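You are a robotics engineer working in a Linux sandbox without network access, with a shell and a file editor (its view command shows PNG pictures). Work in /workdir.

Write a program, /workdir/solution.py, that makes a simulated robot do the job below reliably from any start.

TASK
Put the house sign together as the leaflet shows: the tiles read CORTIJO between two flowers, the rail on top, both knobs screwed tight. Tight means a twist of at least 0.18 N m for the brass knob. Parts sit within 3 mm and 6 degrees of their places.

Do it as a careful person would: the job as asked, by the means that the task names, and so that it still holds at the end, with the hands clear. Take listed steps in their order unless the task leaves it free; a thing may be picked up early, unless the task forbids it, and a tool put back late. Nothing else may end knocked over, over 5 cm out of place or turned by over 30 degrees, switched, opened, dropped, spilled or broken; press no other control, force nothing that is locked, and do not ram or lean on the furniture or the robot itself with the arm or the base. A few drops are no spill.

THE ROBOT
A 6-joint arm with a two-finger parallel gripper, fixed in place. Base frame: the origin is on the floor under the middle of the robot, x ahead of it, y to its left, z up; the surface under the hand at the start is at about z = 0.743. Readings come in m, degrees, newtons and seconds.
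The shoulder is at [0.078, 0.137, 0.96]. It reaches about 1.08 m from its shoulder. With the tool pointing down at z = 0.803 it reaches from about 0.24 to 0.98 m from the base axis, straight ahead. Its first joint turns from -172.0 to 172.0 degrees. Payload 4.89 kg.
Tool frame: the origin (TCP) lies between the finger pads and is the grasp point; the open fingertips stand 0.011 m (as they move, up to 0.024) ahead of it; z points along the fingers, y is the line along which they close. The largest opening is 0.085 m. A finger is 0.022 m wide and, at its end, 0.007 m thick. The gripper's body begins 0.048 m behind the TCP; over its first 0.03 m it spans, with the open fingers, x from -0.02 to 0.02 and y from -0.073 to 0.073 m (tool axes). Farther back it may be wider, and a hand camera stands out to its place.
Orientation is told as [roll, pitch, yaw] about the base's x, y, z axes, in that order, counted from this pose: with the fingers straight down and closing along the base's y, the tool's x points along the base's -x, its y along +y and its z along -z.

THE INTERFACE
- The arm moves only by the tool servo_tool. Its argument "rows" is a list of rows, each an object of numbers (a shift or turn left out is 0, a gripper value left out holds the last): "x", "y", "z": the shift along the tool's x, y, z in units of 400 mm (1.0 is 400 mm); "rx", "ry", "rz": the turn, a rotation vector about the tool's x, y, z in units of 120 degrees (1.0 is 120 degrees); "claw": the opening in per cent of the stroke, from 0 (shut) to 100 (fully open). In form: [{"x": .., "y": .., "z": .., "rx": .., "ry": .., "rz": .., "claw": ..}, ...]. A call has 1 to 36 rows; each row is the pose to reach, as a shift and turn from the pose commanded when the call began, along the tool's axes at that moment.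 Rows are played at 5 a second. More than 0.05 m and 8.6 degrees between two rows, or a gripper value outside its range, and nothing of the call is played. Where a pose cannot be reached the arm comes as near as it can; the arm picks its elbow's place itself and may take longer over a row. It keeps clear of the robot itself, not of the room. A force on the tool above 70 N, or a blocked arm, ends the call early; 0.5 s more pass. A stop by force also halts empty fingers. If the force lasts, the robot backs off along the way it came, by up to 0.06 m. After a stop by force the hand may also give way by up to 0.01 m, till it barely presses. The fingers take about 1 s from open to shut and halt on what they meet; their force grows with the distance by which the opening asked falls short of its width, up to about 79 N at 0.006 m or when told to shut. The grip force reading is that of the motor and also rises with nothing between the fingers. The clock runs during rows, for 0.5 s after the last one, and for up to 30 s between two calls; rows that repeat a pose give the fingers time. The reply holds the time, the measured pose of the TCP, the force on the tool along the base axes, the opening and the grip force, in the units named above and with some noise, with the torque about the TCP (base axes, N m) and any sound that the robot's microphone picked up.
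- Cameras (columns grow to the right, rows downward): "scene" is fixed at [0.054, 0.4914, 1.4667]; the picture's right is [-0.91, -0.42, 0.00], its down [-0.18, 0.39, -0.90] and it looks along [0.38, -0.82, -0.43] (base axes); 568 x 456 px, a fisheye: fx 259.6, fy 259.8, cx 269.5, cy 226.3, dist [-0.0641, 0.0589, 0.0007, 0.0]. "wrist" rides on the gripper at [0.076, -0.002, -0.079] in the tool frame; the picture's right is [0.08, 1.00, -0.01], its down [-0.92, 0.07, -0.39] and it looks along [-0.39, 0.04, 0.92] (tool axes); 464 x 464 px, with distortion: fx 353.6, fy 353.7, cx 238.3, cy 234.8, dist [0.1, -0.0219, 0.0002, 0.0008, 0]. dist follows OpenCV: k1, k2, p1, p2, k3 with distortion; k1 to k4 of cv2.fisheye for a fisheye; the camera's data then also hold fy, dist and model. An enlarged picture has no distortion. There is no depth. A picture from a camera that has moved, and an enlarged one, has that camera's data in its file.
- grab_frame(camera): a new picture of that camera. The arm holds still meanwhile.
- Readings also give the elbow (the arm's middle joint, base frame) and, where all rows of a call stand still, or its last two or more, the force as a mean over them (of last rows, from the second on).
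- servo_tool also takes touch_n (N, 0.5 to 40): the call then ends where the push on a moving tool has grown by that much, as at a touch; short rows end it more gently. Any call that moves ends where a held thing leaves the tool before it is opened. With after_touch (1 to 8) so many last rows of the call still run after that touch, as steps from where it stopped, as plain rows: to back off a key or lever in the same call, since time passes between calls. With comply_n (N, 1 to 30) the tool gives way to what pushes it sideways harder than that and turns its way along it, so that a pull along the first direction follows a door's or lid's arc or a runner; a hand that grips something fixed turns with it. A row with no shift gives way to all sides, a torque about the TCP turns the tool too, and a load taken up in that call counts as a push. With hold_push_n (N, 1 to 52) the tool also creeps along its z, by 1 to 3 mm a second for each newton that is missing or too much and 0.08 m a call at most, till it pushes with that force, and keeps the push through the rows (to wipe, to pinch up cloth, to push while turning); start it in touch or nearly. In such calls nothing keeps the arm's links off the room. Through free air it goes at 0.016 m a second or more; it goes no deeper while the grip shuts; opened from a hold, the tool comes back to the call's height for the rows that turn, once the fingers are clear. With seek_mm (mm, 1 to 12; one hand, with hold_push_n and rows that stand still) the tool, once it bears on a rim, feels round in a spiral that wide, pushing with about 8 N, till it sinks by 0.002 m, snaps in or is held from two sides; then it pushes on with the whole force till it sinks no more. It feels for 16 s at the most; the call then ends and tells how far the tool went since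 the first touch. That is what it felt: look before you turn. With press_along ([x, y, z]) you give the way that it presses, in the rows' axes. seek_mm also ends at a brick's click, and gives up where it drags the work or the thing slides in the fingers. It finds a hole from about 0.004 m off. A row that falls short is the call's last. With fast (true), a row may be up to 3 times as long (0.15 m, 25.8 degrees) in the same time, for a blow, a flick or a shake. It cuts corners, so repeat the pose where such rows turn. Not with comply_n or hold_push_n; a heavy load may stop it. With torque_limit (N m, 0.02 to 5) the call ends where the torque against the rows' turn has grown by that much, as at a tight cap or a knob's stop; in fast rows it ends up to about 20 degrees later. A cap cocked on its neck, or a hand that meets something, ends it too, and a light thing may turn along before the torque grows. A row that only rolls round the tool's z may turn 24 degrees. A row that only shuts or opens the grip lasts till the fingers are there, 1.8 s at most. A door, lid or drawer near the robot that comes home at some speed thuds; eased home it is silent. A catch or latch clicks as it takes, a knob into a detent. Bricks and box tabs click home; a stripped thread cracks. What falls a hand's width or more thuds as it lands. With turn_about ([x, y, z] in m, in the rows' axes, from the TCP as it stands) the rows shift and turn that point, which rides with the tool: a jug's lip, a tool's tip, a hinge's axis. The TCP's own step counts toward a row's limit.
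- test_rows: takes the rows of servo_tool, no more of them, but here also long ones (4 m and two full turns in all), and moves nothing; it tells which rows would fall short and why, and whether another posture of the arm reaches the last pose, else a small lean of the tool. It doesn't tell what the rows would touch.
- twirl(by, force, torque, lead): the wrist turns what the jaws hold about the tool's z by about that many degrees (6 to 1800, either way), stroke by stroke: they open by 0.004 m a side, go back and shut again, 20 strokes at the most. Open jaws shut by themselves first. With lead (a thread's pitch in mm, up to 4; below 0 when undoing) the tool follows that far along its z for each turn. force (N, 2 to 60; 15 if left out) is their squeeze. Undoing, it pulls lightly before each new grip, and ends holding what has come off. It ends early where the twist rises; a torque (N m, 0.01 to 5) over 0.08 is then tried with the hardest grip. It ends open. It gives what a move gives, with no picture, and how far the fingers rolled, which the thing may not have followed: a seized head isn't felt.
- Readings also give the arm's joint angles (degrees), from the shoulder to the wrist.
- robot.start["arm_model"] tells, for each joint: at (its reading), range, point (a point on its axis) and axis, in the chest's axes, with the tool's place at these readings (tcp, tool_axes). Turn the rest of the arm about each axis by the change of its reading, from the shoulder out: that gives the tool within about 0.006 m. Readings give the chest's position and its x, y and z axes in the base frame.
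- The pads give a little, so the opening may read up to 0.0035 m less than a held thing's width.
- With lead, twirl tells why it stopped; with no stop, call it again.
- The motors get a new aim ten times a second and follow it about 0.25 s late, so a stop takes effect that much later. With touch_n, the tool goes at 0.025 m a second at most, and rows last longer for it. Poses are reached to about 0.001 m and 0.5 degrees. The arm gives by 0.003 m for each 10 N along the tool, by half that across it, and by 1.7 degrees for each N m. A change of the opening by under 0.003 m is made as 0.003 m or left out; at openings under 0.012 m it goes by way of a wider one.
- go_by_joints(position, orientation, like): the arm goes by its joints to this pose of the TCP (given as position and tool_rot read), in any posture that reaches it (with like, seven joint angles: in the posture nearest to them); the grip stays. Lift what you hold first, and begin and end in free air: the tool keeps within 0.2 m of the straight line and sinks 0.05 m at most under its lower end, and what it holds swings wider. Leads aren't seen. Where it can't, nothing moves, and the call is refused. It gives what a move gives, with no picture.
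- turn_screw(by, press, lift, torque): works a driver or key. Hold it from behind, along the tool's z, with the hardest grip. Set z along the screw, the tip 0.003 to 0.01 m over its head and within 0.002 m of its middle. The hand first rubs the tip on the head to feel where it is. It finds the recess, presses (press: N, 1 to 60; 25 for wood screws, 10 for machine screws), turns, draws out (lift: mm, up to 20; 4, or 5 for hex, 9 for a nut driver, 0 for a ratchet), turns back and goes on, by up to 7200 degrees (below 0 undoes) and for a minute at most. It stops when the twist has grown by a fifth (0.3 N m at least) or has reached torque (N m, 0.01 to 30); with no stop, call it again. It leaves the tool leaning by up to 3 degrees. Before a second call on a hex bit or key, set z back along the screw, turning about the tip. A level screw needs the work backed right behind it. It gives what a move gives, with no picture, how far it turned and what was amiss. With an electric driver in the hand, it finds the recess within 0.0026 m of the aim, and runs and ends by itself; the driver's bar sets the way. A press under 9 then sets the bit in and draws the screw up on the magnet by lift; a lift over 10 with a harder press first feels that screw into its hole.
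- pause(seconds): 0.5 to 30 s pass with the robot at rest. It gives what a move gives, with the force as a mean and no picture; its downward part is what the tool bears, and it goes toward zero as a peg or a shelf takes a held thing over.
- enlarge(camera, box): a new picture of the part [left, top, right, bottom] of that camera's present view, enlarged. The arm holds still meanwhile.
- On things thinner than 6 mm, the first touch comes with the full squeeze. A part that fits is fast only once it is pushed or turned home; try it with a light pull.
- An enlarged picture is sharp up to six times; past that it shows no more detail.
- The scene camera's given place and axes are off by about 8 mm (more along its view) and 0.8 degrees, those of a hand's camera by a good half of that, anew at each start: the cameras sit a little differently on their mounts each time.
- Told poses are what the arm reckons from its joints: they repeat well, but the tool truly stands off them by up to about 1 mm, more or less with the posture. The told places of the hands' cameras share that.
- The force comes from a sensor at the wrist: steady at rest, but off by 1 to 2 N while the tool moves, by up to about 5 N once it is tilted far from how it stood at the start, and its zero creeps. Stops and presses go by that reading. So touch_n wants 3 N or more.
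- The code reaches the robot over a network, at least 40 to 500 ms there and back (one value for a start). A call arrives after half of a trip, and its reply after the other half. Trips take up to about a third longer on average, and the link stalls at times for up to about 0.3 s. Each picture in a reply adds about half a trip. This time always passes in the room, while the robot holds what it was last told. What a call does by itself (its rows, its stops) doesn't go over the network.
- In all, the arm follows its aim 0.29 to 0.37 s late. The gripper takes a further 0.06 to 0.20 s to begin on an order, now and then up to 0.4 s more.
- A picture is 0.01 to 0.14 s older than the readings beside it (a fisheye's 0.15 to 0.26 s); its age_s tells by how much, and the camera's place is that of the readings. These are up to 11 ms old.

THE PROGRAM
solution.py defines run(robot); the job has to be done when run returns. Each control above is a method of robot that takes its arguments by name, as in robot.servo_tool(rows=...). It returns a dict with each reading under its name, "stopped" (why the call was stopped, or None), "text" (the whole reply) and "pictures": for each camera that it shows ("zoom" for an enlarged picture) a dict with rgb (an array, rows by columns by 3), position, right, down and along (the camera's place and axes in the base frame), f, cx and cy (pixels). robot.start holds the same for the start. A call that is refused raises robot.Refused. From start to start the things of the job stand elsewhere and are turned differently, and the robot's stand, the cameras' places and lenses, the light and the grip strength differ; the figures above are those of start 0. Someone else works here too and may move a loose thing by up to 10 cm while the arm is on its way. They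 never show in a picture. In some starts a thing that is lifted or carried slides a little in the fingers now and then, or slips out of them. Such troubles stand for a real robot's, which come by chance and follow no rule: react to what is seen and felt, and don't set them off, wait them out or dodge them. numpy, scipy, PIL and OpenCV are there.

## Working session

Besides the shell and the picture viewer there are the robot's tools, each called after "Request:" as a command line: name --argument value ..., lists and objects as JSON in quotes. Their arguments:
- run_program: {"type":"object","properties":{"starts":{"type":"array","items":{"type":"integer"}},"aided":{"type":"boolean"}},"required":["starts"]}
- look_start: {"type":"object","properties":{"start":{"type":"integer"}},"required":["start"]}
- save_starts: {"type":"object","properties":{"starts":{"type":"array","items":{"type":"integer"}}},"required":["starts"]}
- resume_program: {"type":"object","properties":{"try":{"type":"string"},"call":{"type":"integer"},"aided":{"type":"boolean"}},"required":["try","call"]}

Start 0 reads:
clock: 0.0
position: [0.5561, 0.0686, 1.0335]
tool_rot: [0.0, 0.1, 0.0]
contact_force: [0.0, 0.0, 0.0]
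torque: [0.0, 0.0, 0.0]
gripper_width: 0.0853
grip_force: 0.0
joint angles: [-7.7, 0.8, 0.0, 105.4, 106.1, 90.0, -7.7]
elbow: [0.0671, 0.006, 1.3849]
chest position: [0.0, -0.0, 0.96]
chest axes: [[1.0, 0.0, 0.0], [0.0, 1.0, 0.0], [0.0, 0.0, 1.0]]
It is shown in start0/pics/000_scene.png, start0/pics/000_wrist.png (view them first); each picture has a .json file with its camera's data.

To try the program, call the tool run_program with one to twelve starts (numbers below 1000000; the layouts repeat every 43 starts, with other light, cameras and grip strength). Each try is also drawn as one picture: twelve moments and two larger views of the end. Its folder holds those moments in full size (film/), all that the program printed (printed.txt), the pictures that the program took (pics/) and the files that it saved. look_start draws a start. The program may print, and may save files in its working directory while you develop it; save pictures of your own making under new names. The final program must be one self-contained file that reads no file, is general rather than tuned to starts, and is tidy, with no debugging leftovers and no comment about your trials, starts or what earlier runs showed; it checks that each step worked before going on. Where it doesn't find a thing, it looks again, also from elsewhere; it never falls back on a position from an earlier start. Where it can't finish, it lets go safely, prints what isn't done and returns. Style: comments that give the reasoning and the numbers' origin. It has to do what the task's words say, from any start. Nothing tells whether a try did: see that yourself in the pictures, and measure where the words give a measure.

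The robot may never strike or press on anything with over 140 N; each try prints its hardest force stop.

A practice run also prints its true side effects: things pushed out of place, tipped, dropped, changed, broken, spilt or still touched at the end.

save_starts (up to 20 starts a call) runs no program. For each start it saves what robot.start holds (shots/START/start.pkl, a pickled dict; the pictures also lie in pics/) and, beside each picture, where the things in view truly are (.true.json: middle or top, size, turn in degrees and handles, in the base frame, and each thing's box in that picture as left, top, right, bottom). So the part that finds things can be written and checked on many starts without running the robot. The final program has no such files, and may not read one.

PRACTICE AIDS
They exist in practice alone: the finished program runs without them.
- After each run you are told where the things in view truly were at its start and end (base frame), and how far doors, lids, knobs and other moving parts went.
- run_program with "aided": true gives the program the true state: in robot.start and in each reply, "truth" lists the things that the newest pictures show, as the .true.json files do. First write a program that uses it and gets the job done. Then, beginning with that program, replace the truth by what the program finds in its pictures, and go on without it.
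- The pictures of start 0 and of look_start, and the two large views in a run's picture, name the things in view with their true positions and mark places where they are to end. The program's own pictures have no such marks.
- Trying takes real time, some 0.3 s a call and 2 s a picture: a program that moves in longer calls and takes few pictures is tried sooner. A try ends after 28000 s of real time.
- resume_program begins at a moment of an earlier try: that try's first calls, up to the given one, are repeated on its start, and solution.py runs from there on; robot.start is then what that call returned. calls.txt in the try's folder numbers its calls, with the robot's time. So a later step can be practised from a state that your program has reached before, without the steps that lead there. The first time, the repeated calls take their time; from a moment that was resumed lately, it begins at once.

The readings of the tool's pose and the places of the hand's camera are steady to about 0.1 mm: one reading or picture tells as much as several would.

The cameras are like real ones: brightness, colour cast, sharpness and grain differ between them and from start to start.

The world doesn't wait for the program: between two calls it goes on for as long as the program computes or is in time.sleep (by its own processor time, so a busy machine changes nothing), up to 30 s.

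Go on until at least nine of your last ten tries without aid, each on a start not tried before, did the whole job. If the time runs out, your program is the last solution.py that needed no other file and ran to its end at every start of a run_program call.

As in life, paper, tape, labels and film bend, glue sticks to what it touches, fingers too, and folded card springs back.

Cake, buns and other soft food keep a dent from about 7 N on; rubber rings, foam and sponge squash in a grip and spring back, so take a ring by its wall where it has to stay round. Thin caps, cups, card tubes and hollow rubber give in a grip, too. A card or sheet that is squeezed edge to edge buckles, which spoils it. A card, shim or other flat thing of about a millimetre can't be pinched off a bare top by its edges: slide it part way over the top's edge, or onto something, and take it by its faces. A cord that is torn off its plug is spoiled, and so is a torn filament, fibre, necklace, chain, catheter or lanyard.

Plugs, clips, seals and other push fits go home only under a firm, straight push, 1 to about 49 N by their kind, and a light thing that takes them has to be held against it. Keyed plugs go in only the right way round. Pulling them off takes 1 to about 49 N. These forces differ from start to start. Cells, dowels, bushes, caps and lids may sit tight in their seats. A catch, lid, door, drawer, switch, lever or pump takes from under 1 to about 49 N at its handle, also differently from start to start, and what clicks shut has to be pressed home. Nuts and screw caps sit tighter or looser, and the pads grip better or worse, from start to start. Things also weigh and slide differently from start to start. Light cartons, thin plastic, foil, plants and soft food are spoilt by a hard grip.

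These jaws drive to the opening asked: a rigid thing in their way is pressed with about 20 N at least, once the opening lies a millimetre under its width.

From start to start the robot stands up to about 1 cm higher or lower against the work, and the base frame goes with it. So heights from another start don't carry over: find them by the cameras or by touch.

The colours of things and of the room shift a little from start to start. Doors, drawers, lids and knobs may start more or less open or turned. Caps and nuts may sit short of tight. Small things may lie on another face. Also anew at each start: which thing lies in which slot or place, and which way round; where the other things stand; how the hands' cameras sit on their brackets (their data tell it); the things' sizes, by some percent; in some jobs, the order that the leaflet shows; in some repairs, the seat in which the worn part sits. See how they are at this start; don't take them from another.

```bash
cd /workdir; ls -laR . | head -50; cat start0/pics/*.json; nproc; free -g; python3 -c "import cv2,scipy,numpy;print(cv2.__version__,scipy.__version__,numpy.__version__)"
```

```text
.:
total 16
drwxr-xr-x  4 agent agent 4096 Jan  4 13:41 .
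drwxr-xr-x 22 root  root  4096 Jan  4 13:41 ..
drwxr-xr-x  2 agent agent 4096 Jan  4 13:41 pics
drwxr-xr-x  3 agent agent 4096 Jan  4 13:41 start0

./pics:
total 8
drwxr-xr-x 2 agent agent 4096 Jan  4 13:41 .
drwxr-xr-x 4 agent agent 4096 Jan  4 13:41 ..

./start0:
total 12
drwxr-xr-x 3 agent agent 4096 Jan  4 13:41 .
drwxr-xr-x 4 agent agent 4096 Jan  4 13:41 ..
drwxr-xr-x 2 agent agent 4096 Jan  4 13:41 pics

./start0/pics:
total 660
drwxr-xr-x 2 agent agent   4096 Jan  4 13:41 .
drwxr-xr-x 3 agent agent   4096 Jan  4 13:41 ..
-rw-r--r-- 1 agent agent    270 Jan  1  1970 000_scene.json
-rw-r--r-- 1 agent agent 354189 Jan  1  1970 000_scene.png
-rw-r--r-- 1 agent agent    272 Jan  1  1970 000_wrist.json
-rw-r--r-- 1 agent agent 300478 Jan  1  1970 000_wrist.png
{"position": [0.054, 0.4914, 1.4667], "right": [-0.9072, -0.4206, 0.0], "down": [-0.1825, 0.3937, -0.9009], "along": [0.3789, -0.8174, -0.434], "f": 259.6, "cx": 269.5, "cy": 226.3, "fy": 259.8, "dist": [-0.0641, 0.0589, 0.0007, 0.0], "model": "fisheye", "age_s": 0.171}{"position": [0.4791, 0.0677, 1.1123], "right": [-0.0757, 0.9971, 0.0092], "down": [0.9183, 0.0661, 0.3903], "along": [0.3886, 0.038, -0.9207], "f": 353.6, "cx": 238.3, "cy": 234.8, "fy": 353.7, "dist": [0.1, -0.0219, 0.0002, 0.0008, 0], "model": "radial", "age_s": 0.108}2
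               total        used        free      shared  buff/cache   available
Mem:               3           0           3           0           0           3
Swap:              0           0           0
4.12.0 1.16.1 2.3.5
```

View /workdir/start0/pics/000_scene.png

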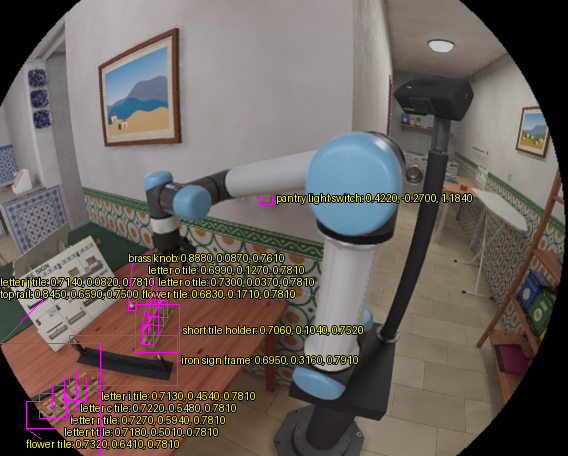

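View /workdir/start0/pics/000_wrist.png

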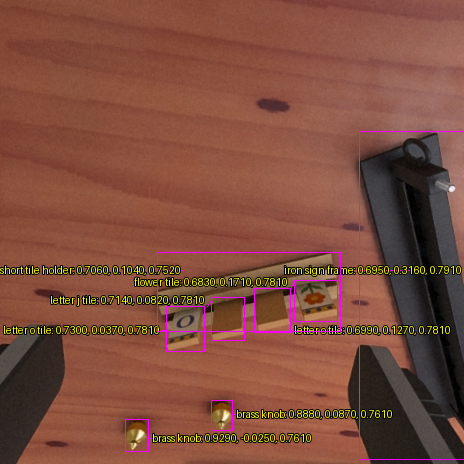

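Request:
save_starts --starts '[0,1,2,3,4,5,6,7,8,9,10,11,12,13,14,15,16,17,18,19]'

```text
shots/0: start.pkl, pics/000_scene.true.json, pics/000_wrist.true.json
shots/1: start.pkl, pics/000_scene.true.json, pics/000_wrist.true.json
shots/2: start.pkl, pics/000_scene.true.json, pics/000_wrist.true.json
shots/3: start.pkl, pics/000_scene.true.json, pics/000_wrist.true.json
shots/4: start.pkl, pics/000_scene.true.json, pics/000_wrist.true.json
shots/5: start.pkl, pics/000_scene.true.json, pics/000_wrist.true.json
shots/6: start.pkl, pics/000_scene.true.json, pics/000_wrist.true.json
shots/7: start.pkl, pics/000_scene.true.json, pics/000_wrist.true.json
shots/8: start.pkl, pics/000_scene.true.json, pics/000_wrist.true.json
shots/9: start.pkl, pics/000_scene.true.json, pics/000_wrist.true.json
shots/10: start.pkl, pics/000_scene.true.json, pics/000_wrist.true.json
shots/11: start.pkl, pics/000_scene.true.json, pics/000_wrist.true.json
shots/12: start.pkl, pics/000_scene.true.json, pics/000_wrist.true.json
shots/13: start.pkl, pics/000_scene.true.json, pics/000_wrist.true.json
shots/14: start.pkl, pics/000_scene.true.json, pics/000_wrist.true.json
shots/15: start.pkl, pics/000_scene.true.json, pics/000_wrist.true.json
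shots/16: start.pkl, pics/000_scene.true.json, pics/000_wrist.true.json
shots/17: start.pkl, pics/000_scene.true.json, pics/000_wrist.true.json
shots/18: start.pkl, pics/000_scene.true.json, pics/000_wrist.true.json
shots/19: start.pkl, pics/000_scene.true.json, pics/000_wrist.true.json
```

Request:
look_start --start 1

```text
clock: 0.0
position: [0.4028, 0.216, 0.9983]
tool_rot: [0.1, -0.1, 0.0]
contact_force: [0.0, 0.0, 0.0]
torque: [0.0, 0.0, 0.0]
gripper_width: 0.0851
grip_force: 0.0
joint angles: [12.9, -11.6, 0.0, 121.9, 110.4, 89.9, 12.8]
elbow: [-0.0252, -0.012, 1.3761]
chest position: [-0.0001, 0.0001, 0.96]
chest axes: [[1.0, 0.0, 0.0], [0.0, 1.0, 0.0], [0.0, 0.0, 1.0]]
pictures: runs/002_start1/pics/000_scene.png, runs/002_start1/pics/000_wrist.png
```

```bash
cd /workdir; cat shots/0/pics/000_scene.true.json; echo; cat shots/0/pics/000_wrist.true.json; echo; python3 -c "
import pickle
d=pickle.load(open('shots/0/start.pkl','rb'))
for k,v in d.items():
    if k=='pictures':
        for c,p in v.items(): print(c,{a:(b if a!='rgb' else b.shape) for a,b in p.items()})
    else: print(k,v)
"; ls shots/0/pics
```

```text
{"time_s": 0.0, "things": [{"name": "iron sign frame", "centre": [0.695, 0.316, 0.791], "size": [0.41, 0.074, 0.095], "yaw": 26.0, "tilt": 0, "foot_top_z": [0.743, 0.838], "box": [69, 335, 177, 385]}, {"name": "flower tile", "centre": [0.683, 0.171, 0.781], "size": [0.033, 0.008, 0.064], "yaw": -71.0, "tilt": 0, "foot_top_z": [0.749, 0.813], "box": [142, 324, 153, 344]}, {"name": "letter c tile", "centre": [0.722, 0.548, 0.781], "size": [0.033, 0.008, 0.064], "yaw": -96.0, "tilt": 0, "foot_top_z": [0.749, 0.813], "box": [52, 385, 76, 409]}, {"name": "letter o tile", "centre": [0.73, 0.037, 0.781], "size": [0.033, 0.008, 0.064], "yaw": -70.0,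 "tilt": 0, "foot_top_z": [0.749, 0.813], "box": [158, 300, 167, 317]}, {"name": "letter r tile", "centre": [0.727, 0.594, 0.781], "size": [0.033, 0.008, 0.064], "yaw": -97.0, "tilt": 0, "foot_top_z": [0.749, 0.813], "box": [39, 393, 66, 418]}, {"name": "letter t tile", "centre": [0.718, 0.501, 0.781], "size": [0.033, 0.008, 0.064], "yaw": -96.0, "tilt": 0, "foot_top_z": [0.749, 0.813], "box": [64, 377, 86, 400]}, {"name": "letter i tile", "centre": [0.713, 0.454, 0.781], "size": [0.032, 0.008, 0.064], "yaw": 83.0, "tilt": 0, "foot_top_z": [0.749, 0.813], "box": [76, 369, 97, 391]}, {"name": "letter j tile", "centre": [0.714, 0.082, 0.781], "size": [0.032, 0.008, 0.064], "yaw": 109.0, "tilt": 0, "foot_top_z": [0.749, 0.813], "box": [153, 307, 163, 325]}, {"name": "letter o tile", "centre": [0.699, 0.127, 0.781], "size": [0.033, 0.008, 0.064], "yaw": 110.0, "tilt": 0, "foot_top_z": [0.749, 0.813], "box": [148, 316, 158, 335]}, {"name": "flower tile", "centre": [0.732, 0.641, 0.781], "size": [0.033, 0.008, 0.064], "yaw": -99.0, "tilt": 0, "foot_top_z": [0.749, 0.813], "box": [26, 401, 55, 428]}, {"name": "top rail", "centre": [0.845, 0.659, 0.75], "size": [0.366, 0.019, 0.014], "yaw": -109.0, "tilt": 0, "foot_top_z": [0.743, 0.757], "box": [-16, 343, 100, 457]}, {"name": "brass knob", "centre": [0.888, 0.087, 0.761], "size": [0.027, 0.027, 0.035], "yaw": -105.0, "tilt": 0, "foot_top_z": [0.743, 0.778], "box": [128, 301, 136, 310]}, {"name": "brass knob", "centre": [0.929, -0.025, 0.761], "size": [0.027, 0.027, 0.035], "yaw": -81.0, "tilt": 0, "foot_top_z": [0.743, 0.778]}, {"name": "short tile holder", "centre": [0.706, 0.104, 0.752], "size": [0.205, 0.06, 0.017], "yaw": -71.0, "tilt": 0, "foot_top_z": [0.743, 0.76], "box": [135, 304, 179, 352]}, {"name": "pantry light switch",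 "centre": [0.422, -0.27, 1.184], "handles": [[0.422, -0.266, 1.184]], "moves": "turns", "axis": [1.0, -0.05, 0.0], "pivot": [0.421, -0.273, 1.183], "now": 10.0, "shut_open": [-10.0, 10.0], "box": [260, 195, 272, 204]}]}
{"time_s": 0.0, "things": [{"name": "iron sign frame", "centre": [0.695, 0.316, 0.791], "size": [0.41, 0.074, 0.095], "yaw": 26.0, "tilt": 0, "foot_top_z": [0.743, 0.838], "box": [359, 131, 484, 459]}, {"name": "flower tile", "centre": [0.683, 0.171, 0.781], "size": [0.033, 0.008, 0.064], "yaw": -71.0, "tilt": 0, "foot_top_z": [0.749, 0.813], "box": [294, 280, 337, 321]}, {"name": "letter c tile", "centre": [0.722, 0.548, 0.781], "size": [0.033, 0.008, 0.064], "yaw": -96.0, "tilt": 0, "foot_top_z": [0.749, 0.813]}, {"name": "letter o tile", "centre": [0.73, 0.037, 0.781], "size": [0.033, 0.008, 0.064], "yaw": -70.0, "tilt": 0, "foot_top_z": [0.749, 0.813], "box": [166, 306, 204, 351]}, {"name": "letter r tile", "centre": [0.727, 0.594, 0.781], "size": [0.033, 0.008, 0.064], "yaw": -97.0, "tilt": 0, "foot_top_z": [0.749, 0.813]}, {"name": "letter t tile", "centre": [0.718, 0.501, 0.781], "size": [0.033, 0.008, 0.064], "yaw": -96.0, "tilt": 0, "foot_top_z": [0.749, 0.813]}, {"name": "letter i tile", "centre": [0.713, 0.454, 0.781], "size": [0.032, 0.008, 0.064], "yaw": 83.0, "tilt": 0, "foot_top_z": [0.749, 0.813]}, {"name": "letter j tile", "centre": [0.714, 0.082, 0.781], "size": [0.032, 0.008, 0.064], "yaw": 109.0, "tilt": 0, "foot_top_z": [0.749, 0.813], "box": [211, 297, 244, 340]}, {"name": "letter o tile", "centre": [0.699, 0.127, 0.781], "size": [0.033, 0.008, 0.064], "yaw": 110.0, "tilt": 0, "foot_top_z": [0.749, 0.813], "box": [254, 288, 290, 332]}, {"name": "flower tile", "centre": [0.732, 0.641, 0.781], "size": [0.033, 0.008, 0.064], "yaw": -99.0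, "tilt": 0, "foot_top_z": [0.749, 0.813]}, {"name": "top rail", "centre": [0.845, 0.659, 0.75], "size": [0.366, 0.019, 0.014], "yaw": -109.0, "tilt": 0, "foot_top_z": [0.743, 0.757]}, {"name": "brass knob", "centre": [0.888, 0.087, 0.761], "size": [0.027, 0.027, 0.035], "yaw": -105.0, "tilt": 0, "foot_top_z": [0.743, 0.778], "box": [211, 400, 232, 430]}, {"name": "brass knob", "centre": [0.929, -0.025, 0.761], "size": [0.027, 0.027, 0.035], "yaw": -81.0, "tilt": 0, "foot_top_z": [0.743, 0.778], "box": [125, 419, 148, 451]}, {"name": "short tile holder", "centre": [0.706, 0.104, 0.752], "size": [0.205, 0.06, 0.017], "yaw": -71.0, "tilt": 0, "foot_top_z": [0.743, 0.76], "box": [157, 252, 340, 331]}, {"name": "pantry light switch", "centre": [0.422, -0.27, 1.184], "handles": [[0.422, -0.266, 1.184]], "moves": "turns", "axis": [1.0, -0.05, 0.0], "pivot": [0.421, -0.273, 1.183], "now": 10.0, "shut_open": [-10.0, 10.0]}]}
stopped None
text clock: 0.0
position: [0.5561, 0.0686, 1.0335]
tool_rot: [0.0, 0.1, 0.0]
contact_force: [0.0, 0.0, 0.0]
torque: [0.0, 0.0, 0.0]
gripper_width: 0.0853
grip_force: 0.0
joint angles: [-7.7, 0.8, 0.0, 105.4, 106.1, 90.0, -7.7]
elbow: [0.0671, 0.006, 1.3849]
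chest position: [0.0, -0.0, 0.96]
chest axes: [[1.0, 0.0, 0.0], [0.0, 1.0, 0.0], [0.0, 0.0, 1.0]]
clock 0.0
position [0.5561, 0.0686, 1.0335]
tool_rot [0.0, 0.1, 0.0]
contact_force [0.0, 0.0, 0.0]
torque [0.0, 0.0, 0.0]
gripper_width 0.0853
grip_force 0.0
joint angles [-7.7, 0.8, 0.0, 105.4, 106.1, 90.0, -7.7]
elbow [0.0671, 0.006, 1.3849]
chest position [0.0, -0.0, 0.96]
chest axes [[1.0, 0.0, 0.0], [0.0, 1.0, 0.0], [0.0, 0.0, 1.0]]
scene {'position': array([0.054 , 0.4914, 1.4667]), 'right': array([-0.9072, -0.4206,  0.    ]), 'down': array([-0.1825,  0.3937, -0.9009]), 'along': array([ 0.3789, -0.8174, -0.434 ]), 'f': 259.6, 'cx': 269.5, 'cy': 226.3, 'fy': 259.8, 'dist': array([-0.0641,  0.0589,  0.0007,  0.    ]), 'model': 'fisheye', 'age_s': 0.171, 'rgb': (456, 568, 3)}
wrist {'position': array([0.4791, 0.0677, 1.1123]), 'right': array([-0.0757,  0.9971,  0.0092]), 'down': array([0.9183, 0.0661, 0.3903]), 'along': array([ 0.3886,  0.038 , -0.9207]), 'f': 353.6, 'cx': 238.3, 'cy': 234.8, 'fy': 353.7, 'dist': array([ 0.1   , -0.0219,  0.0002,  0.0008,  0.    ]), 'model': 'radial', 'age_s': 0.108, 'rgb': (464, 464, 3)}
arm_model {'at': [-7.67, 0.85, 0.0, 105.35, 106.14, 89.96, -7.68], 'range': [[-170.0, 170.0], [-95.0, 112.0], [0.0, 0.0], [2.0, 164.0], [-66.0, 273.0], [-170.0, 170.0], [-175.0, 175.0]], 'point': [[0.06, 0.0, 0.0], [0.0784, 0.1368, 0.0], [0.0784, 0.1368, 0.0], [0.0671, 0.0061, 0.425], [0.4402, -0.0442, 0.3156], [0.4572, 0.0817, 0.3156], [0.5562, 0.0684, 0.2155]], 'axis': [[0.0, 0.0, 1.0], [0.1336, 0.991, 0.0], [0.0, 0.0, 0.0], [0.1336, 0.991, 0.0], [-0.1336, -0.991, 0.0], [-0.991, 0.1336, 0.001], [-0.0009, 0.0008, -1.0]], 'slides': [False, False, False, False, False, False, False], 'tcp': [0.5561, 0.0685, 0.0735], 'tool_axes': [[-1.0, 0.0, 0.0009], [0.0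, 1.0, 0.0008], [-0.0009, 0.0008, -1.0]]}
000_scene.json
000_scene.png
000_scene.true.json
000_wrist.json
000_wrist.png
000_wrist.true.json
```

View /workdir/runs/002_start1/pics/000_scene.png

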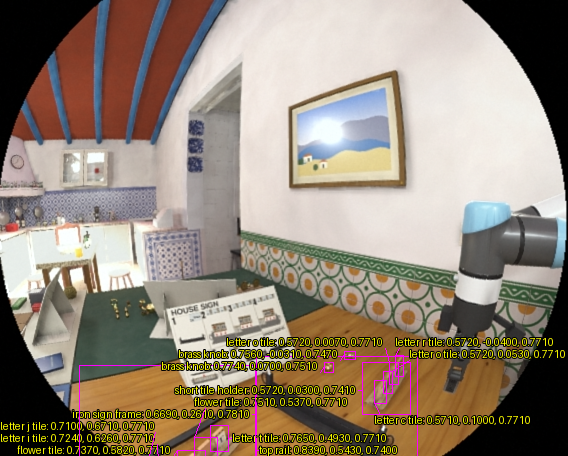

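View /workdir/runs/002_start1/pics/000_wrist.png

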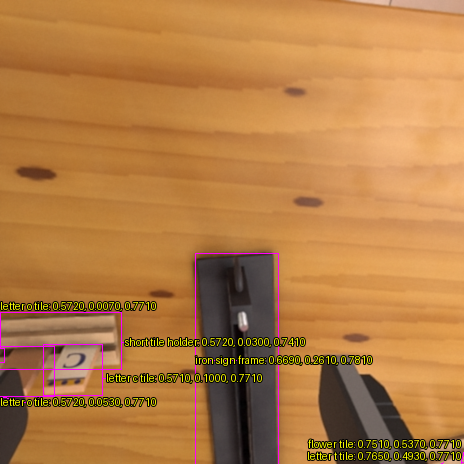

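Request:
save_starts --starts '[20,21,22,23,24,25,26,27,28,29,30,31,32,33,34,35,36,37,38,39]'

```text
shots/20: start.pkl, pics/000_scene.true.json, pics/000_wrist.true.json
shots/21: start.pkl, pics/000_scene.true.json, pics/000_wrist.true.json
shots/22: start.pkl, pics/000_scene.true.json, pics/000_wrist.true.json
shots/23: start.pkl, pics/000_scene.true.json, pics/000_wrist.true.json
shots/24: start.pkl, pics/000_scene.true.json, pics/000_wrist.true.json
shots/25: start.pkl, pics/000_scene.true.json, pics/000_wrist.true.json
shots/26: start.pkl, pics/000_scene.true.json, pics/000_wrist.true.json
shots/27: start.pkl, pics/000_scene.true.json, pics/000_wrist.true.json
shots/28: start.pkl, pics/000_scene.true.json, pics/000_wrist.true.json
shots/29: start.pkl, pics/000_scene.true.json, pics/000_wrist.true.json
shots/30: start.pkl, pics/000_scene.true.json, pics/000_wrist.true.json
shots/31: start.pkl, pics/000_scene.true.json, pics/000_wrist.true.json
shots/32: start.pkl, pics/000_scene.true.json, pics/000_wrist.true.json
shots/33: start.pkl, pics/000_scene.true.json, pics/000_wrist.true.json
shots/34: start.pkl, pics/000_scene.true.json, pics/000_wrist.true.json
shots/35: start.pkl, pics/000_scene.true.json, pics/000_wrist.true.json
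shots/36: start.pkl, pics/000_scene.true.json, pics/000_wrist.true.json
shots/37: start.pkl, pics/000_scene.true.json, pics/000_wrist.true.json
shots/38: start.pkl, pics/000_scene.true.json, pics/000_wrist.true.json
shots/39: start.pkl, pics/000_scene.true.json, pics/000_wrist.true.json
```

```bash
cd /workdir; mkdir -p tools; cat > tools/tab.py <<'E'
import json,pickle,numpy as np
for s in range(40):
    d=pickle.load(open(f'shots/{s}/start.pkl','rb'))
    T=json.load(open(f'shots/{s}/pics/000_scene.true.json'))['things']
    print(s,'tcp',d['position'],d['tool_rot'],'scene',d['pictures']['scene']['position'],d['pictures']['scene']['along'], d['pictures']['wrist']['f'],d['pictures']['wrist']['rgb'].shape)
    for t in T:
        if 'tile' in t['name'] and 'holder' not in t['name']: continue
        if 'size' in t: print('    ',t['name'],t['centre'],t['size'],t['yaw'],t['tilt'],t['foot_top_z'])
    print('    ',[(t['name'].split()[-2][:2],t['centre'][:2],t['yaw']) for t in T if t['name'].endswith('tile')], [t['size'] for t in T if t['name'].endswith('tile')][:1])
E
python3 tools/tab.py | head -130
```

```text
0 tcp [0.5561, 0.0686, 1.0335] [0.0, 0.1, 0.0] scene [0.054  0.4914 1.4667] [ 0.3789 -0.8174 -0.434 ] 353.6 (464, 464, 3)
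     iron sign frame [0.695, 0.316, 0.791] [0.41, 0.074, 0.095] 26.0 0 [0.743, 0.838]
     top rail [0.845, 0.659, 0.75] [0.366, 0.019, 0.014] -109.0 0 [0.743, 0.757]
     brass knob [0.888, 0.087, 0.761] [0.027, 0.027, 0.035] -105.0 0 [0.743, 0.778]
     brass knob [0.929, -0.025, 0.761] [0.027, 0.027, 0.035] -81.0 0 [0.743, 0.778]
     short tile holder [0.706, 0.104, 0.752] [0.205, 0.06, 0.017] -71.0 0 [0.743, 0.76]
     [('fl', [0.683, 0.171], -71.0), ('c', [0.722, 0.548], -96.0), ('o', [0.73, 0.037], -70.0), ('r', [0.727, 0.594], -97.0), ('t', [0.718, 0.501], -96.0), ('i', [0.713, 0.454], 83.0), ('j', [0.714, 0.082], 109.0), ('o', [0.699, 0.127], 110.0), ('fl', [0.732, 0.641], -99.0)] [[0.033, 0.008, 0.064]]
1 tcp [0.4028, 0.216, 0.9983] [0.1, -0.1, 0.0] scene [0.4074 0.6427 1.3002] [ 0.7083 -0.7004 -0.0879] 397.3 (464, 464, 3)
     iron sign frame [0.669, 0.261, 0.781] [0.409, 0.074, 0.095] 3.0 0 [0.733, 0.828]
     top rail [0.839, 0.543, 0.74] [0.364, 0.019, 0.014] -85.0 0 [0.733, 0.747]
     brass knob [0.774, 0.07, 0.751] [0.026, 0.026, 0.035] -124.0 0 [0.733, 0.768]
     brass knob [0.756, -0.031, 0.747] [0.026, 0.026, 0.035] -6.0 90 [0.733, 0.76]
     short tile holder [0.572, 0.03, 0.741] [0.202, 0.059, 0.016] -90.0 0 [0.733, 0.749]
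     [('fl', [0.737, 0.582], -73.0), ('c', [0.571, 0.1], -89.0), ('o', [0.572, 0.053], 91.0), ('r', [0.572, -0.04], 90.0), ('t', [0.765, 0.493], -73.0), ('i', [0.724, 0.626], 107.0), ('j', [0.71, 0.671], 106.0), ('o', [0.572, 0.007], -89.0), ('fl', [0.751, 0.537], 107.0)] [[0.033, 0.008, 0.064]]
2 tcp [0.5776, -0.1537, 0.9948] [0.0, 0.0, 0.0] scene [0.4022 0.6402 1.4672] [ 0.2039 -0.934  -0.2932] 389.7 (464, 464, 3)
     iron sign frame [0.839, 0.32, 0.79] [0.405, 0.073, 0.094] -98.0 0 [0.743, 0.837]
     top rail [0.73, 0.443, 0.75] [0.361, 0.019, 0.014] -89.0 0 [0.743, 0.757]
     brass knob [0.781, -0.024, 0.76] [0.026, 0.026, 0.035] -90.0 0 [0.743, 0.778]
     brass knob [0.884, -0.032, 0.756] [0.026, 0.026, 0.035] -139.0 90 [0.743, 0.769]
     short tile holder [0.636, -0.052, 0.751] [0.195, 0.057, 0.016] -69.0 0 [0.743, 0.759]
     [('fl', [0.627, -0.031], 111.0), ('c', [0.625, 0.343], 64.0), ('o', [0.585, 0.26], -116.0), ('r', [0.647, 0.39], 64.0), ('t', [0.565, 0.218], -116.0), ('i', [0.66, -0.115], 111.0), ('j', [0.611, 0.011], 111.0), ('o', [0.605, 0.301], 64.0), ('fl', [0.644, -0.073], -72.0)] [[0.033, 0.008, 0.063]]
3 tcp [0.1851, 0.5699, 1.0976] [0.0, 0.0, 0.1] scene [0.2275 0.505  1.4692] [ 0.7161  0.4795 -0.5072] 391.1 (464, 464, 3)
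     iron sign frame [0.806, 0.316, 0.794] [0.396, 0.072, 0.092] -98.0 0 [0.748, 0.84]
     top rail [0.696, 0.639, 0.754] [0.353, 0.018, 0.013] -75.0 0 [0.748, 0.761]
     brass knob [0.823, 0.07, 0.765] [0.026, 0.026, 0.034] -78.0 0 [0.748, 0.781]
     [('c', [0.588, 0.623], 93.0), ('o', [0.606, 0.443], 96.0), ('t', [0.593, 0.578], -84.0), ('i', [0.601, 0.488], 96.0), ('fl', [0.597, 0.533], 96.0)] [[0.032, 0.008, 0.062]]
4 tcp [0.5822, 0.091, 1.0125] [0.0, 0.0, 0.0] scene [0.0571 0.5045 1.4571] [ 0.6761  0.4258 -0.6013] 404.5 (464, 464, 3)
     iron sign frame [0.755, 0.326, 0.781] [0.357, 0.065, 0.083] 160.0 0 [0.74, 0.823]
     top rail [0.844, 0.584, 0.746] [0.318, 0.017, 0.012] -126.0 0 [0.74, 0.752]
     brass knob [0.88, 0.172, 0.755] [0.023, 0.023, 0.031] -91.0 0 [0.74, 0.771]
     brass knob [0.968, 0.064, 0.755] [0.023, 0.023, 0.031] -97.0 0 [0.74, 0.771]
     short tile holder [0.731, 0.087, 0.748] [0.191, 0.056, 0.016] -84.0 0 [0.74, 0.756]
     [('fl', [0.728, 0.109], 96.0), ('c', [0.643, 0.557], -97.0), ('o', [0.656, 0.489], -101.0), ('r', [0.737, 0.021], 96.0), ('t', [0.662, 0.529], 82.0), ('i', [0.7, 0.145], -84.0), ('j', [0.678, 0.65], -100.0), ('o', [0.733, 0.065], -83.0), ('fl', [0.673, 0.61], 82.0)] [[0.029, 0.007, 0.056]]
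5 tcp [0.3706, 0.2205, 1.0487] [0.0, 0.0, 0.0] scene [0.4044 0.6406 1.2978] [ 0.4237 -0.9024 -0.079 ] 393.2 (464, 464, 3)
     iron sign frame [0.861, 0.217, 0.777] [0.364, 0.066, 0.085] -77.0 0 [0.735, 0.819]
     top rail [0.802, 0.525, 0.741] [0.325, 0.017, 0.012] -108.0 0 [0.735, 0.747]
     brass knob [0.711, 0.154, 0.75] [0.024, 0.024, 0.031] -74.0 0 [0.735, 0.766]
     short tile holder [0.594, 0.074, 0.743] [0.191, 0.056, 0.017] -92.0 0 [0.735, 0.751]
     long tile holder [0.61, 0.435, 0.742] [0.221, 0.053, 0.015] -94.0 0 [0.735, 0.75]
     [('fl', [0.595, 0.096], 88.0), ('c', [0.616, 0.518], 86.0), ('o', [0.607, 0.393], 86.0), ('r', [0.592, 0.007], 84.0), ('t', [0.613, 0.476], -94.0), ('i', [0.61, 0.435], 83.0), ('j', [0.593, 0.051], -92.0), ('o', [0.597, 0.14], -93.0), ('fl', [0.604, 0.352], -94.0)] [[0.029, 0.007, 0.057]]
6 tcp [0.0238, 0.525, 0.9954] [0.0, 0.0, 0.0] scene [0.0583 0.6492 1.2959] [ 0.7999 -0.0746 -0.5954] 420.4 (464, 464, 3)
     iron sign frame [0.475, 0.682, 0.782] [0.402, 0.073, 0.093] 128.0 0 [0.735, 0.828]
     top rail [0.322, 0.67, 0.742] [0.358, 0.019, 0.014] -32.0 0 [0.735, 0.749]
     brass knob [0.749, 0.401, 0.752] [0.026, 0.026, 0.034] -37.0 0 [0.735, 0.769]
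     long tile holder [0.274, 0.593, 0.743] [0.244, 0.058, 0.017] -48.0 0 [0.735, 0.752]
     [('fl', [0.584, 0.296], 122.0), ('c', [0.205, 0.67], 135.0), ('o', [0.305, 0.559], -48.0), ('r', [0.336, 0.525], 135.0), ('t', [0.215, 0.625], -48.0), ('i', [0.626, 0.258], 116.0), ('j', [0.549, 0.371], 117.0), ('o', [0.588, 0.337], 117.0), ('fl', [0.274, 0.593], -48.0)] [[0.032, 0.008, 0.063]]
7 tcp [0.3592, -0.2538, 1.0563] [0.0, 0.0, 0.0] scene [0.4083 0.4986 1.4622] [ 0.7999 -0.14   -0.5835] 360.9 (464, 464, 3)
     iron sign frame [0.915, -0.008, 0.788] [0.399, 0.072, 0.093] -92.0 0 [0.741, 0.834]
     top rail [0.821, 0.396, 0.748] [0.355, 0.019, 0.013] -76.0 0 [0.741, 0.755]
     brass knob [0.682, -0.102, 0.754] [0.026, 0.026, 0.034] -71.0 90 [0.741, 0.767]
     brass knob [0.822, -0.329, 0.759] [0.026, 0.026, 0.034] -105.0 0 [0.742, 0.776]
     short tile holder [0.599, -0.071, 0.749] [0.195, 0.057, 0.015] -123.0 0 [0.741, 0.757]
     [('fl', [0.682, 0.157], -93.0), ('c', [0.587, -0.09], -123.0), ('o', [0.636, -0.015], -123.0), ('r', [0.688, 0.304], -92.0), ('t', [0.68, 0.111], 88.0), ('i', [0.612, -0.052], 54.0), ('j', [0.562, -0.128], 57.0), ('o', [0.684, 0.202], 88.0), ('fl', [0.686, 0.248], -92.0)] [[0.032, 0.008, 0.062]]
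8 tcp [0.5599, -0.0264, 1.0366] [0.0, 0.0, 0.0] scene [0.4006 0.497  1.4539] [ 0.0445 -0.2528 -0.9665] 399.4 (464, 464, 3)
     iron sign frame [0.571, 0.272, 0.784] [0.366, 0.066, 0.085] -11.0 0 [0.741, 0.826]
     top rail [0.797, 0.512, 0.747] [0.326, 0.017, 0.012] -82.0 0 [0.741, 0.754]
     brass knob [0.782, 0.017, 0.757] [0.024, 0.024, 0.031] -134.0 0 [0.741, 0.773]
     brass knob [0.822, -0.061, 0.753] [0.024, 0.024, 0.031] -176.0 90 [0.741, 0.765]
     short tile holder [0.615, 0.101, 0.75] [0.183, 0.054, 0.017] -60.0 0 [0.741, 0.758]
     [('fl', [0.625, 0.082], 120.0), ('c', [0.583, 0.155], 123.0), ('o', [0.647, 0.046], -60.0), ('r', [0.709, 0.408], 112.0), ('t', [0.647, 0.563], 112.0), ('i', [0.648, 0.504], -73.0), ('j', [0.678, 0.485], -68.0), ('o', [0.604, 0.119], -60.0), ('fl', [0.694, 0.447], 112.0)] [[0.029, 0.007, 0.057]]
9 tcp [0.4025, 0.2193, 1.0234] [0.0, 0.0, 0.0] scene [0.2262 0.6501 1.2909] [ 0.5926  0.0043 -0.8055] 356.8 (464, 464, 3)
     iron sign frame [0.886, 0.199, 0.777] [0.357, 0.065, 0.083] 105.0 0 [0.736, 0.819]
     top rail [0.836, 0.575, 0.742] [0.319, 0.017, 0.012] -105.0 0 [0.736, 0.748]
     brass knob [0.788, 0.079, 0.747] [0.023, 0.023, 0.031] 72.0 90 [0.736, 0.759]
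     brass knob [0.906, -0.012, 0.751] [0.023, 0.023, 0.031] -48.0 0 [0.736, 0.766]
     short tile holder [0.641, 0.082, 0.744] [0.205, 0.06, 0.015] -64.0 0 [0.736, 0.751]
     long tile holder [0.644, 0.433, 0.743] [0.217, 0.052, 0.015] -114.0 0 [0.736, 0.751]
     [('fl', [0.631, 0.104], 110.0), ('c', [0.592, 0.369], 69.0), ('o', [0.61, 0.147], 117.0), ('r', [0.66, 0.471], -116.0), ('t', [0.672, 0.018], 117.0), ('i', [0.677, 0.508], -116.0), ('j', [0.652, 0.061], 116.0), ('o', [0.627, 0.396], 66.0), ('fl', [0.644, 0.433], 66.0)] [[0.029, 0.007, 0.056]]
10 tcp [0.4525, 0.2362, 1.0462] [0.1, 0.0, 0.0] scene [0.4062 0.5009 1.2863] [ 0.5839  0.0852 -0.8073] 387.0 (464, 464, 3)
     iron sign frame [0.722, 0.226, 0.773] [0.363, 0.066, 0.084] 20.0 0 [0.731, 0.815]
     top rail [0.94, 0.494, 0.737] [0.323, 0.017, 0.012] -94.0 0 [0.731, 0.743]
     brass knob [0.893, 0.027, 0.746] [0.023, 0.023, 0.031] -102.0 0 [0.731, 0.762]
     brass knob [0.788, -0.062, 0.746] [0.023, 0.023, 0.031] -115.0 0 [0.731, 0.762]
     [('fl', [0.666, -0.046], 60.0), ('c', [0.826, 0.425], 109.0), ('o', [0.789, 0.482], 104.0), ('r', [0.706, 0.025], -119.0), ('t', [0.686, -0.01], -117.0), ('i', [0.838, 0.385], 105.0), ('j', [0.791, 0.544], 105.0), ('o', [0.815, 0.464], 106.0), ('fl', [0.727, 0.061], -119.0)] [[0.029, 0.007, 0.056]]
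11 tcp [0.5262, 0.2632, 1.0423] [0.1, 0.0, 0.0] scene [0.2291 0.6469 1.4597] [ 0.8629 -0.295  -0.4103] 415.7 (464, 464, 3)
     iron sign frame [0.641, 0.396, 0.783] [0.379, 0.069, 0.088] -1.0 0 [0.739, 0.827]
     top rail [0.746, 0.725, 0.745] [0.338, 0.018, 0.013] -90.0 0 [0.739, 0.751]
     brass knob [0.817, 0.266, 0.755] [0.025, 0.025, 0.032] -85.0 0 [0.739, 0.771]
     brass knob [0.775, 0.135, 0.755] [0.025, 0.025, 0.032] -104.0 0 [0.739, 0.771]
     short tile holder [0.669, 0.138, 0.747] [0.196, 0.058, 0.016] -72.0 0 [0.739, 0.755]
     [('fl', [0.548, 0.523], 72.0), ('c', [0.562, 0.653], -104.0), ('o', [0.559, 0.565], 75.0), ('r', [0.662, 0.16], 108.0), ('t', [0.654, 0.114], -79.0), ('i', [0.592, 0.69], 73.0), ('j', [0.691, 0.073], -72.0), ('o', [0.57, 0.606], 77.0), ('fl', [0.648, 0.203], 111.0)] [[0.03, 0.007, 0.059]]
12 tcp [0.4906, 0.2914, 1.0311] [0.0, 0.0, 0.0] scene [0.4077 0.6504 1.2971] [ 0.7386  0.044  -0.6727] 400.3 (464, 464, 3)
     iron sign frame [0.584, 0.339, 0.783] [0.38, 0.069, 0.088] 178.0 0 [0.739, 0.827]
     top rail [0.719, 0.571, 0.745] [0.339, 0.018, 0.013] -100.0 0 [0.739, 0.752]
     brass knob [0.83, 0.179, 0.751] [0.025, 0.025, 0.032] 52.0 90 [0.739, 0.763]
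     brass knob [0.779, 0.06, 0.755] [0.025, 0.025, 0.032] -64.0 0 [0.739, 0.771]
     short tile holder [0.609, 0.119, 0.747] [0.178, 0.052, 0.017] -108.0 0 [0.739, 0.755]
     long tile holder [0.552, 0.568, 0.747] [0.23, 0.055, 0.016] -104.0 0 [0.739, 0.754]
     [('fl', [0.606, 0.042], 68.0), ('c', [0.552, 0.568], 76.0), ('o', [0.531, 0.484], 76.0), ('r', [0.55, 0.655], 71.0), ('t', [0.629, 0.178], 71.0), ('i', [0.603, 0.1], 74.0), ('j', [0.616, 0.139], -108.0), ('o', [0.563, 0.61], 76.0), ('fl', [0.542, 0.526], 73.0)] [[0.031, 0.007, 0.059]]
13 tcp [0.5871, -0.1435, 1.0918] [0.0, 0.0, 0.0] scene [0.4066 0.495  1.4642] [ 0.6301 -0.4751 -0.6142] 395.6 (464, 464, 3)
     iron sign frame [0.88, 0.132, 0.79] [0.409, 0.074, 0.095] -89.0 0 [0.743, 0.838]
     top rail [0.805, 0.471, 0.75] [0.365, 0.019, 0.014] -90.0 0 [0.743, 0.757]
     brass knob [0.837, -0.087, 0.76] [0.026, 0.026, 0.035] -114.0 0 [0.743, 0.778]
     brass knob [0.83, -0.132, 0.756] [0.026, 0.026, 0.035] 72.0 90 [0.743, 0.769]
     short tile holder [0.611, -0.026, 0.75] [0.196, 0.058, 0.015] -118.0 0 [0.743, 0.758]
     [('fl', [0.622, -0.006], 62.0), ('c', [0.662, 0.317], -68.0), ('o', [0.679, 0.273], 112.0), ('r', [0.609, 0.388], -73.0), ('t', [0.579, -0.086], 59.0), ('i', [0.6, -0.046], 62.0), ('j', [0.643, 0.034], 62.0), ('o', [0.644, 0.36], 112.0), ('fl', [0.609, 0.446], 112.0)] [[0.033, 0.008, 0.064]]
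14 tcp [0.3756, 0.5173, 1.0163] [0.0, 0.0, 0.0] scene [0.0537 0.4929 1.3107] [ 0.3514 -0.6834 -0.6399] 388.1 (464, 464, 3)
     iron sign frame [0.799, 0.447, 0.797] [0.417, 0.076, 0.097] -80.0 0 [0.749, 0.846]
     top rail [0.678, 0.625, 0.756] [0.372, 0.019, 0.014] -81.0 0 [0.749, 0.763]
     brass knob [0.835, 0.15, 0.767] [0.027, 0.027, 0.036] -93.0 0 [0.749, 0.785]
     brass knob [0.757, 0.063, 0.767] [0.027, 0.027, 0.036] -86.0 0 [0.749, 0.785]
     long tile holder [0.498, 0.505, 0.758] [0.253, 0.06, 0.017] -99.0 0 [0.749, 0.766]
     short tile holder [0.615, 0.241, 0.757] [0.194, 0.057, 0.016] -115.0 0 [0.749, 0.765]
     [('fl', [0.513, 0.599], -98.0), ('c', [0.484, 0.411], 81.0), ('o', [0.624, 0.262], -116.0), ('r', [0.605, 0.221], 65.0), ('t', [0.643, 0.303], 64.0), ('i', [0.586, 0.18], 65.0), ('j', [0.506, 0.552], 82.0), ('o', [0.491, 0.458], -99.0), ('fl', [0.498, 0.505], -99.0)] [[0.033, 0.008, 0.065]]
15 tcp [0.4804, 0.3022, 1.0003] [0.0, 0.0, 0.0] scene [0.0579 0.6519 1.3034] [ 0.756   0.1796 -0.6295] 409.5 (464, 464, 3)
     iron sign frame [0.813, 0.212, 0.789] [0.394, 0.072, 0.092] 111.0 0 [0.743, 0.835]
     top rail [0.75, 0.66, 0.75] [0.352, 0.018, 0.013] -65.0 0 [0.743, 0.756]
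     brass knob [0.691, 0.132, 0.76] [0.026, 0.026, 0.034] -79.0 0 [0.743, 0.777]
     brass knob [0.72, 0.012, 0.756] [0.026, 0.026, 0.034] 91.0 90 [0.743, 0.769]
     short tile holder [0.606, 0.135, 0.752] [0.196, 0.058, 0.017] -74.0 0 [0.743, 0.76]
     long tile holder [0.622, 0.484, 0.751] [0.239, 0.057, 0.016] -92.0 0 [0.743, 0.76]
     [('fl', [0.576, 0.159], 104.0), ('c', [0.588, 0.2], 106.0), ('o', [0.597, 0.447], 90.0), ('r', [0.613, 0.113], -74.0), ('t', [0.624, 0.574], 88.0), ('i', [0.625, 0.069], 102.0), ('j', [0.623, 0.529], -92.0), ('o', [0.599, 0.494], 97.0), ('fl', [0.619, 0.395], -92.0)] [[0.032, 0.008, 0.061]]
16 tcp [0.4181, 0.3241, 1.0579] [0.0, 0.0, 0.0] scene [0.4095 0.4962 1.298 ] [ 0.9046 -0.3615 -0.2258] 398.7 (464, 464, 3)
     iron sign frame [0.875, 0.461, 0.779] [0.384, 0.07, 0.089] 86.0 0 [0.735, 0.824]
     top rail [0.728, 0.607, 0.741] [0.342, 0.018, 0.013] -94.0 0 [0.735, 0.748]
     brass knob [0.784, 0.172, 0.751] [0.025, 0.025, 0.033] -104.0 0 [0.735, 0.768]
     brass knob [0.717, 0.017, 0.747] [0.025, 0.025, 0.033] -157.0 90 [0.735, 0.76]
     short tile holder [0.623, 0.138, 0.742] [0.194, 0.057, 0.015] -72.0 0 [0.735, 0.75]
     [('fl', [0.616, 0.159], 108.0), ('c', [0.639, 0.607], 76.0), ('o', [0.63, 0.116], 106.0), ('r', [0.643, 0.073], 108.0), ('t', [0.656, 0.567], 82.0), ('i', [0.649, 0.665], 73.0), ('j', [0.643, 0.472], -97.0), ('o', [0.65, 0.524], 82.0), ('fl', [0.602, 0.202], -74.0)] [[0.031, 0.007, 0.06]]
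17 tcp [0.5557, -0.0733, 1.0914] [0.0, 0.0, 0.0] scene [ 0.4028 -0.64    1.3066] [ 0.2677  0.9599 -0.0833] 341.9 (464, 464, 3)
     iron sign frame [0.911, -0.107, 0.786] [0.387, 0.07, 0.09] 68.0 0 [0.741, 0.831]
     top rail [0.823, 0.027, 0.748] [0.345, 0.018, 0.013] -96.0 0 [0.741, 0.754]
     brass knob [0.758, -0.335, 0.758] [0.025, 0.025, 0.033] -93.0 0 [0.741, 0.774]
     brass knob [0.79, -0.466, 0.754] [0.025, 0.025, 0.033] -86.0 90 [0.741, 0.766]
     long tile holder [0.662, -0.08, 0.749] [0.235, 0.056, 0.016] -101.0 0 [0.741, 0.757]
     [('fl', [0.494, -0.415], -138.0), ('c', [0.535, -0.404], -138.0), ('o', [0.678, 0.007], 79.0), ('r', [0.567, -0.377], -139.0), ('t', [0.67, -0.037], 79.0), ('i', [0.598, -0.35], -139.0), ('j', [0.627, -0.152], 78.0), ('o', [0.662, -0.08], 79.0), ('fl', [0.654, -0.123], 78.0)] [[0.031, 0.008, 0.06]]
18 tcp [0.2456, 0.3887, 0.9909] [0.0, 0.0, 0.0] scene [0.2276 0.5034 1.4522] [ 0.7287  0.3229 -0.604 ] 382.6 (464, 464, 3)
     iron sign frame [0.696, 0.334, 0.778] [0.411, 0.075, 0.096] -14.0 0 [0.73, 0.826]
     top rail [0.885, 0.615, 0.737] [0.367, 0.019, 0.014] -119.0 0 [0.73, 0.744]
     brass knob [0.85, 0.076, 0.748] [0.027, 0.027, 0.035] -68.0 0 [0.73, 0.765]Traceback (most recent call last):
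  File "/workdir/tools/tab.py", line 8, in <module>
    if 'size' in t: print('    ',t['name'],t['centre'],t['size'],t['yaw'],t['tilt'],t['foot_top_z'])
                    ~~~~~^^^^^^^^^^^^^^^^^^^^^^^^^^^^^^^^^^^^^^^^^^^^^^^^^^^^^^^^^^^^^^^^^^^^^^^^^^^
BrokenPipeError: [Errno 32] Broken pipe
```

```bash
cd /workdir; cat > tools/mont.py <<'E'
import sys,cv2,numpy as np
def mont(files,out,cols,scale=1.0):
    ims=[cv2.imread(f) if isinstance(f,str) else f for f in files]
    h=max(i.shape[0] for i in ims); w=max(i.shape[1] for i in ims)
    rows=(len(ims)+cols-1)//cols
    M=np.zeros((rows*h,cols*w,3),np.uint8)
    for k,i in enumerate(ims):
        M[k//cols*h:k//cols*h+i.shape[0],k%cols*w:k%cols*w+i.shape[1]]=i
    if scale!=1: M=cv2.resize(M,None,fx=scale,fy=scale,interpolation=cv2.INTER_AREA if scale<1 else cv2.INTER_CUBIC)
    cv2.imwrite(out,M)
if __name__=='__main__':
    mont(sys.argv[4:],sys.argv[1],int(sys.argv[2]),float(sys.argv[3]))
E
python3 tools/mont.py pics/m1.png 4 0.7 shots/{0,1,2,3,4,5,6,7,8,9,10,11}/pics/000_scene.png; python3 tools/mont.py pics/m2.png 4 0.8 shots/{0,1,2,3,4,5,6,7,8,9,10,11}/pics/000_wrist.png
```

```text
(no output)
```

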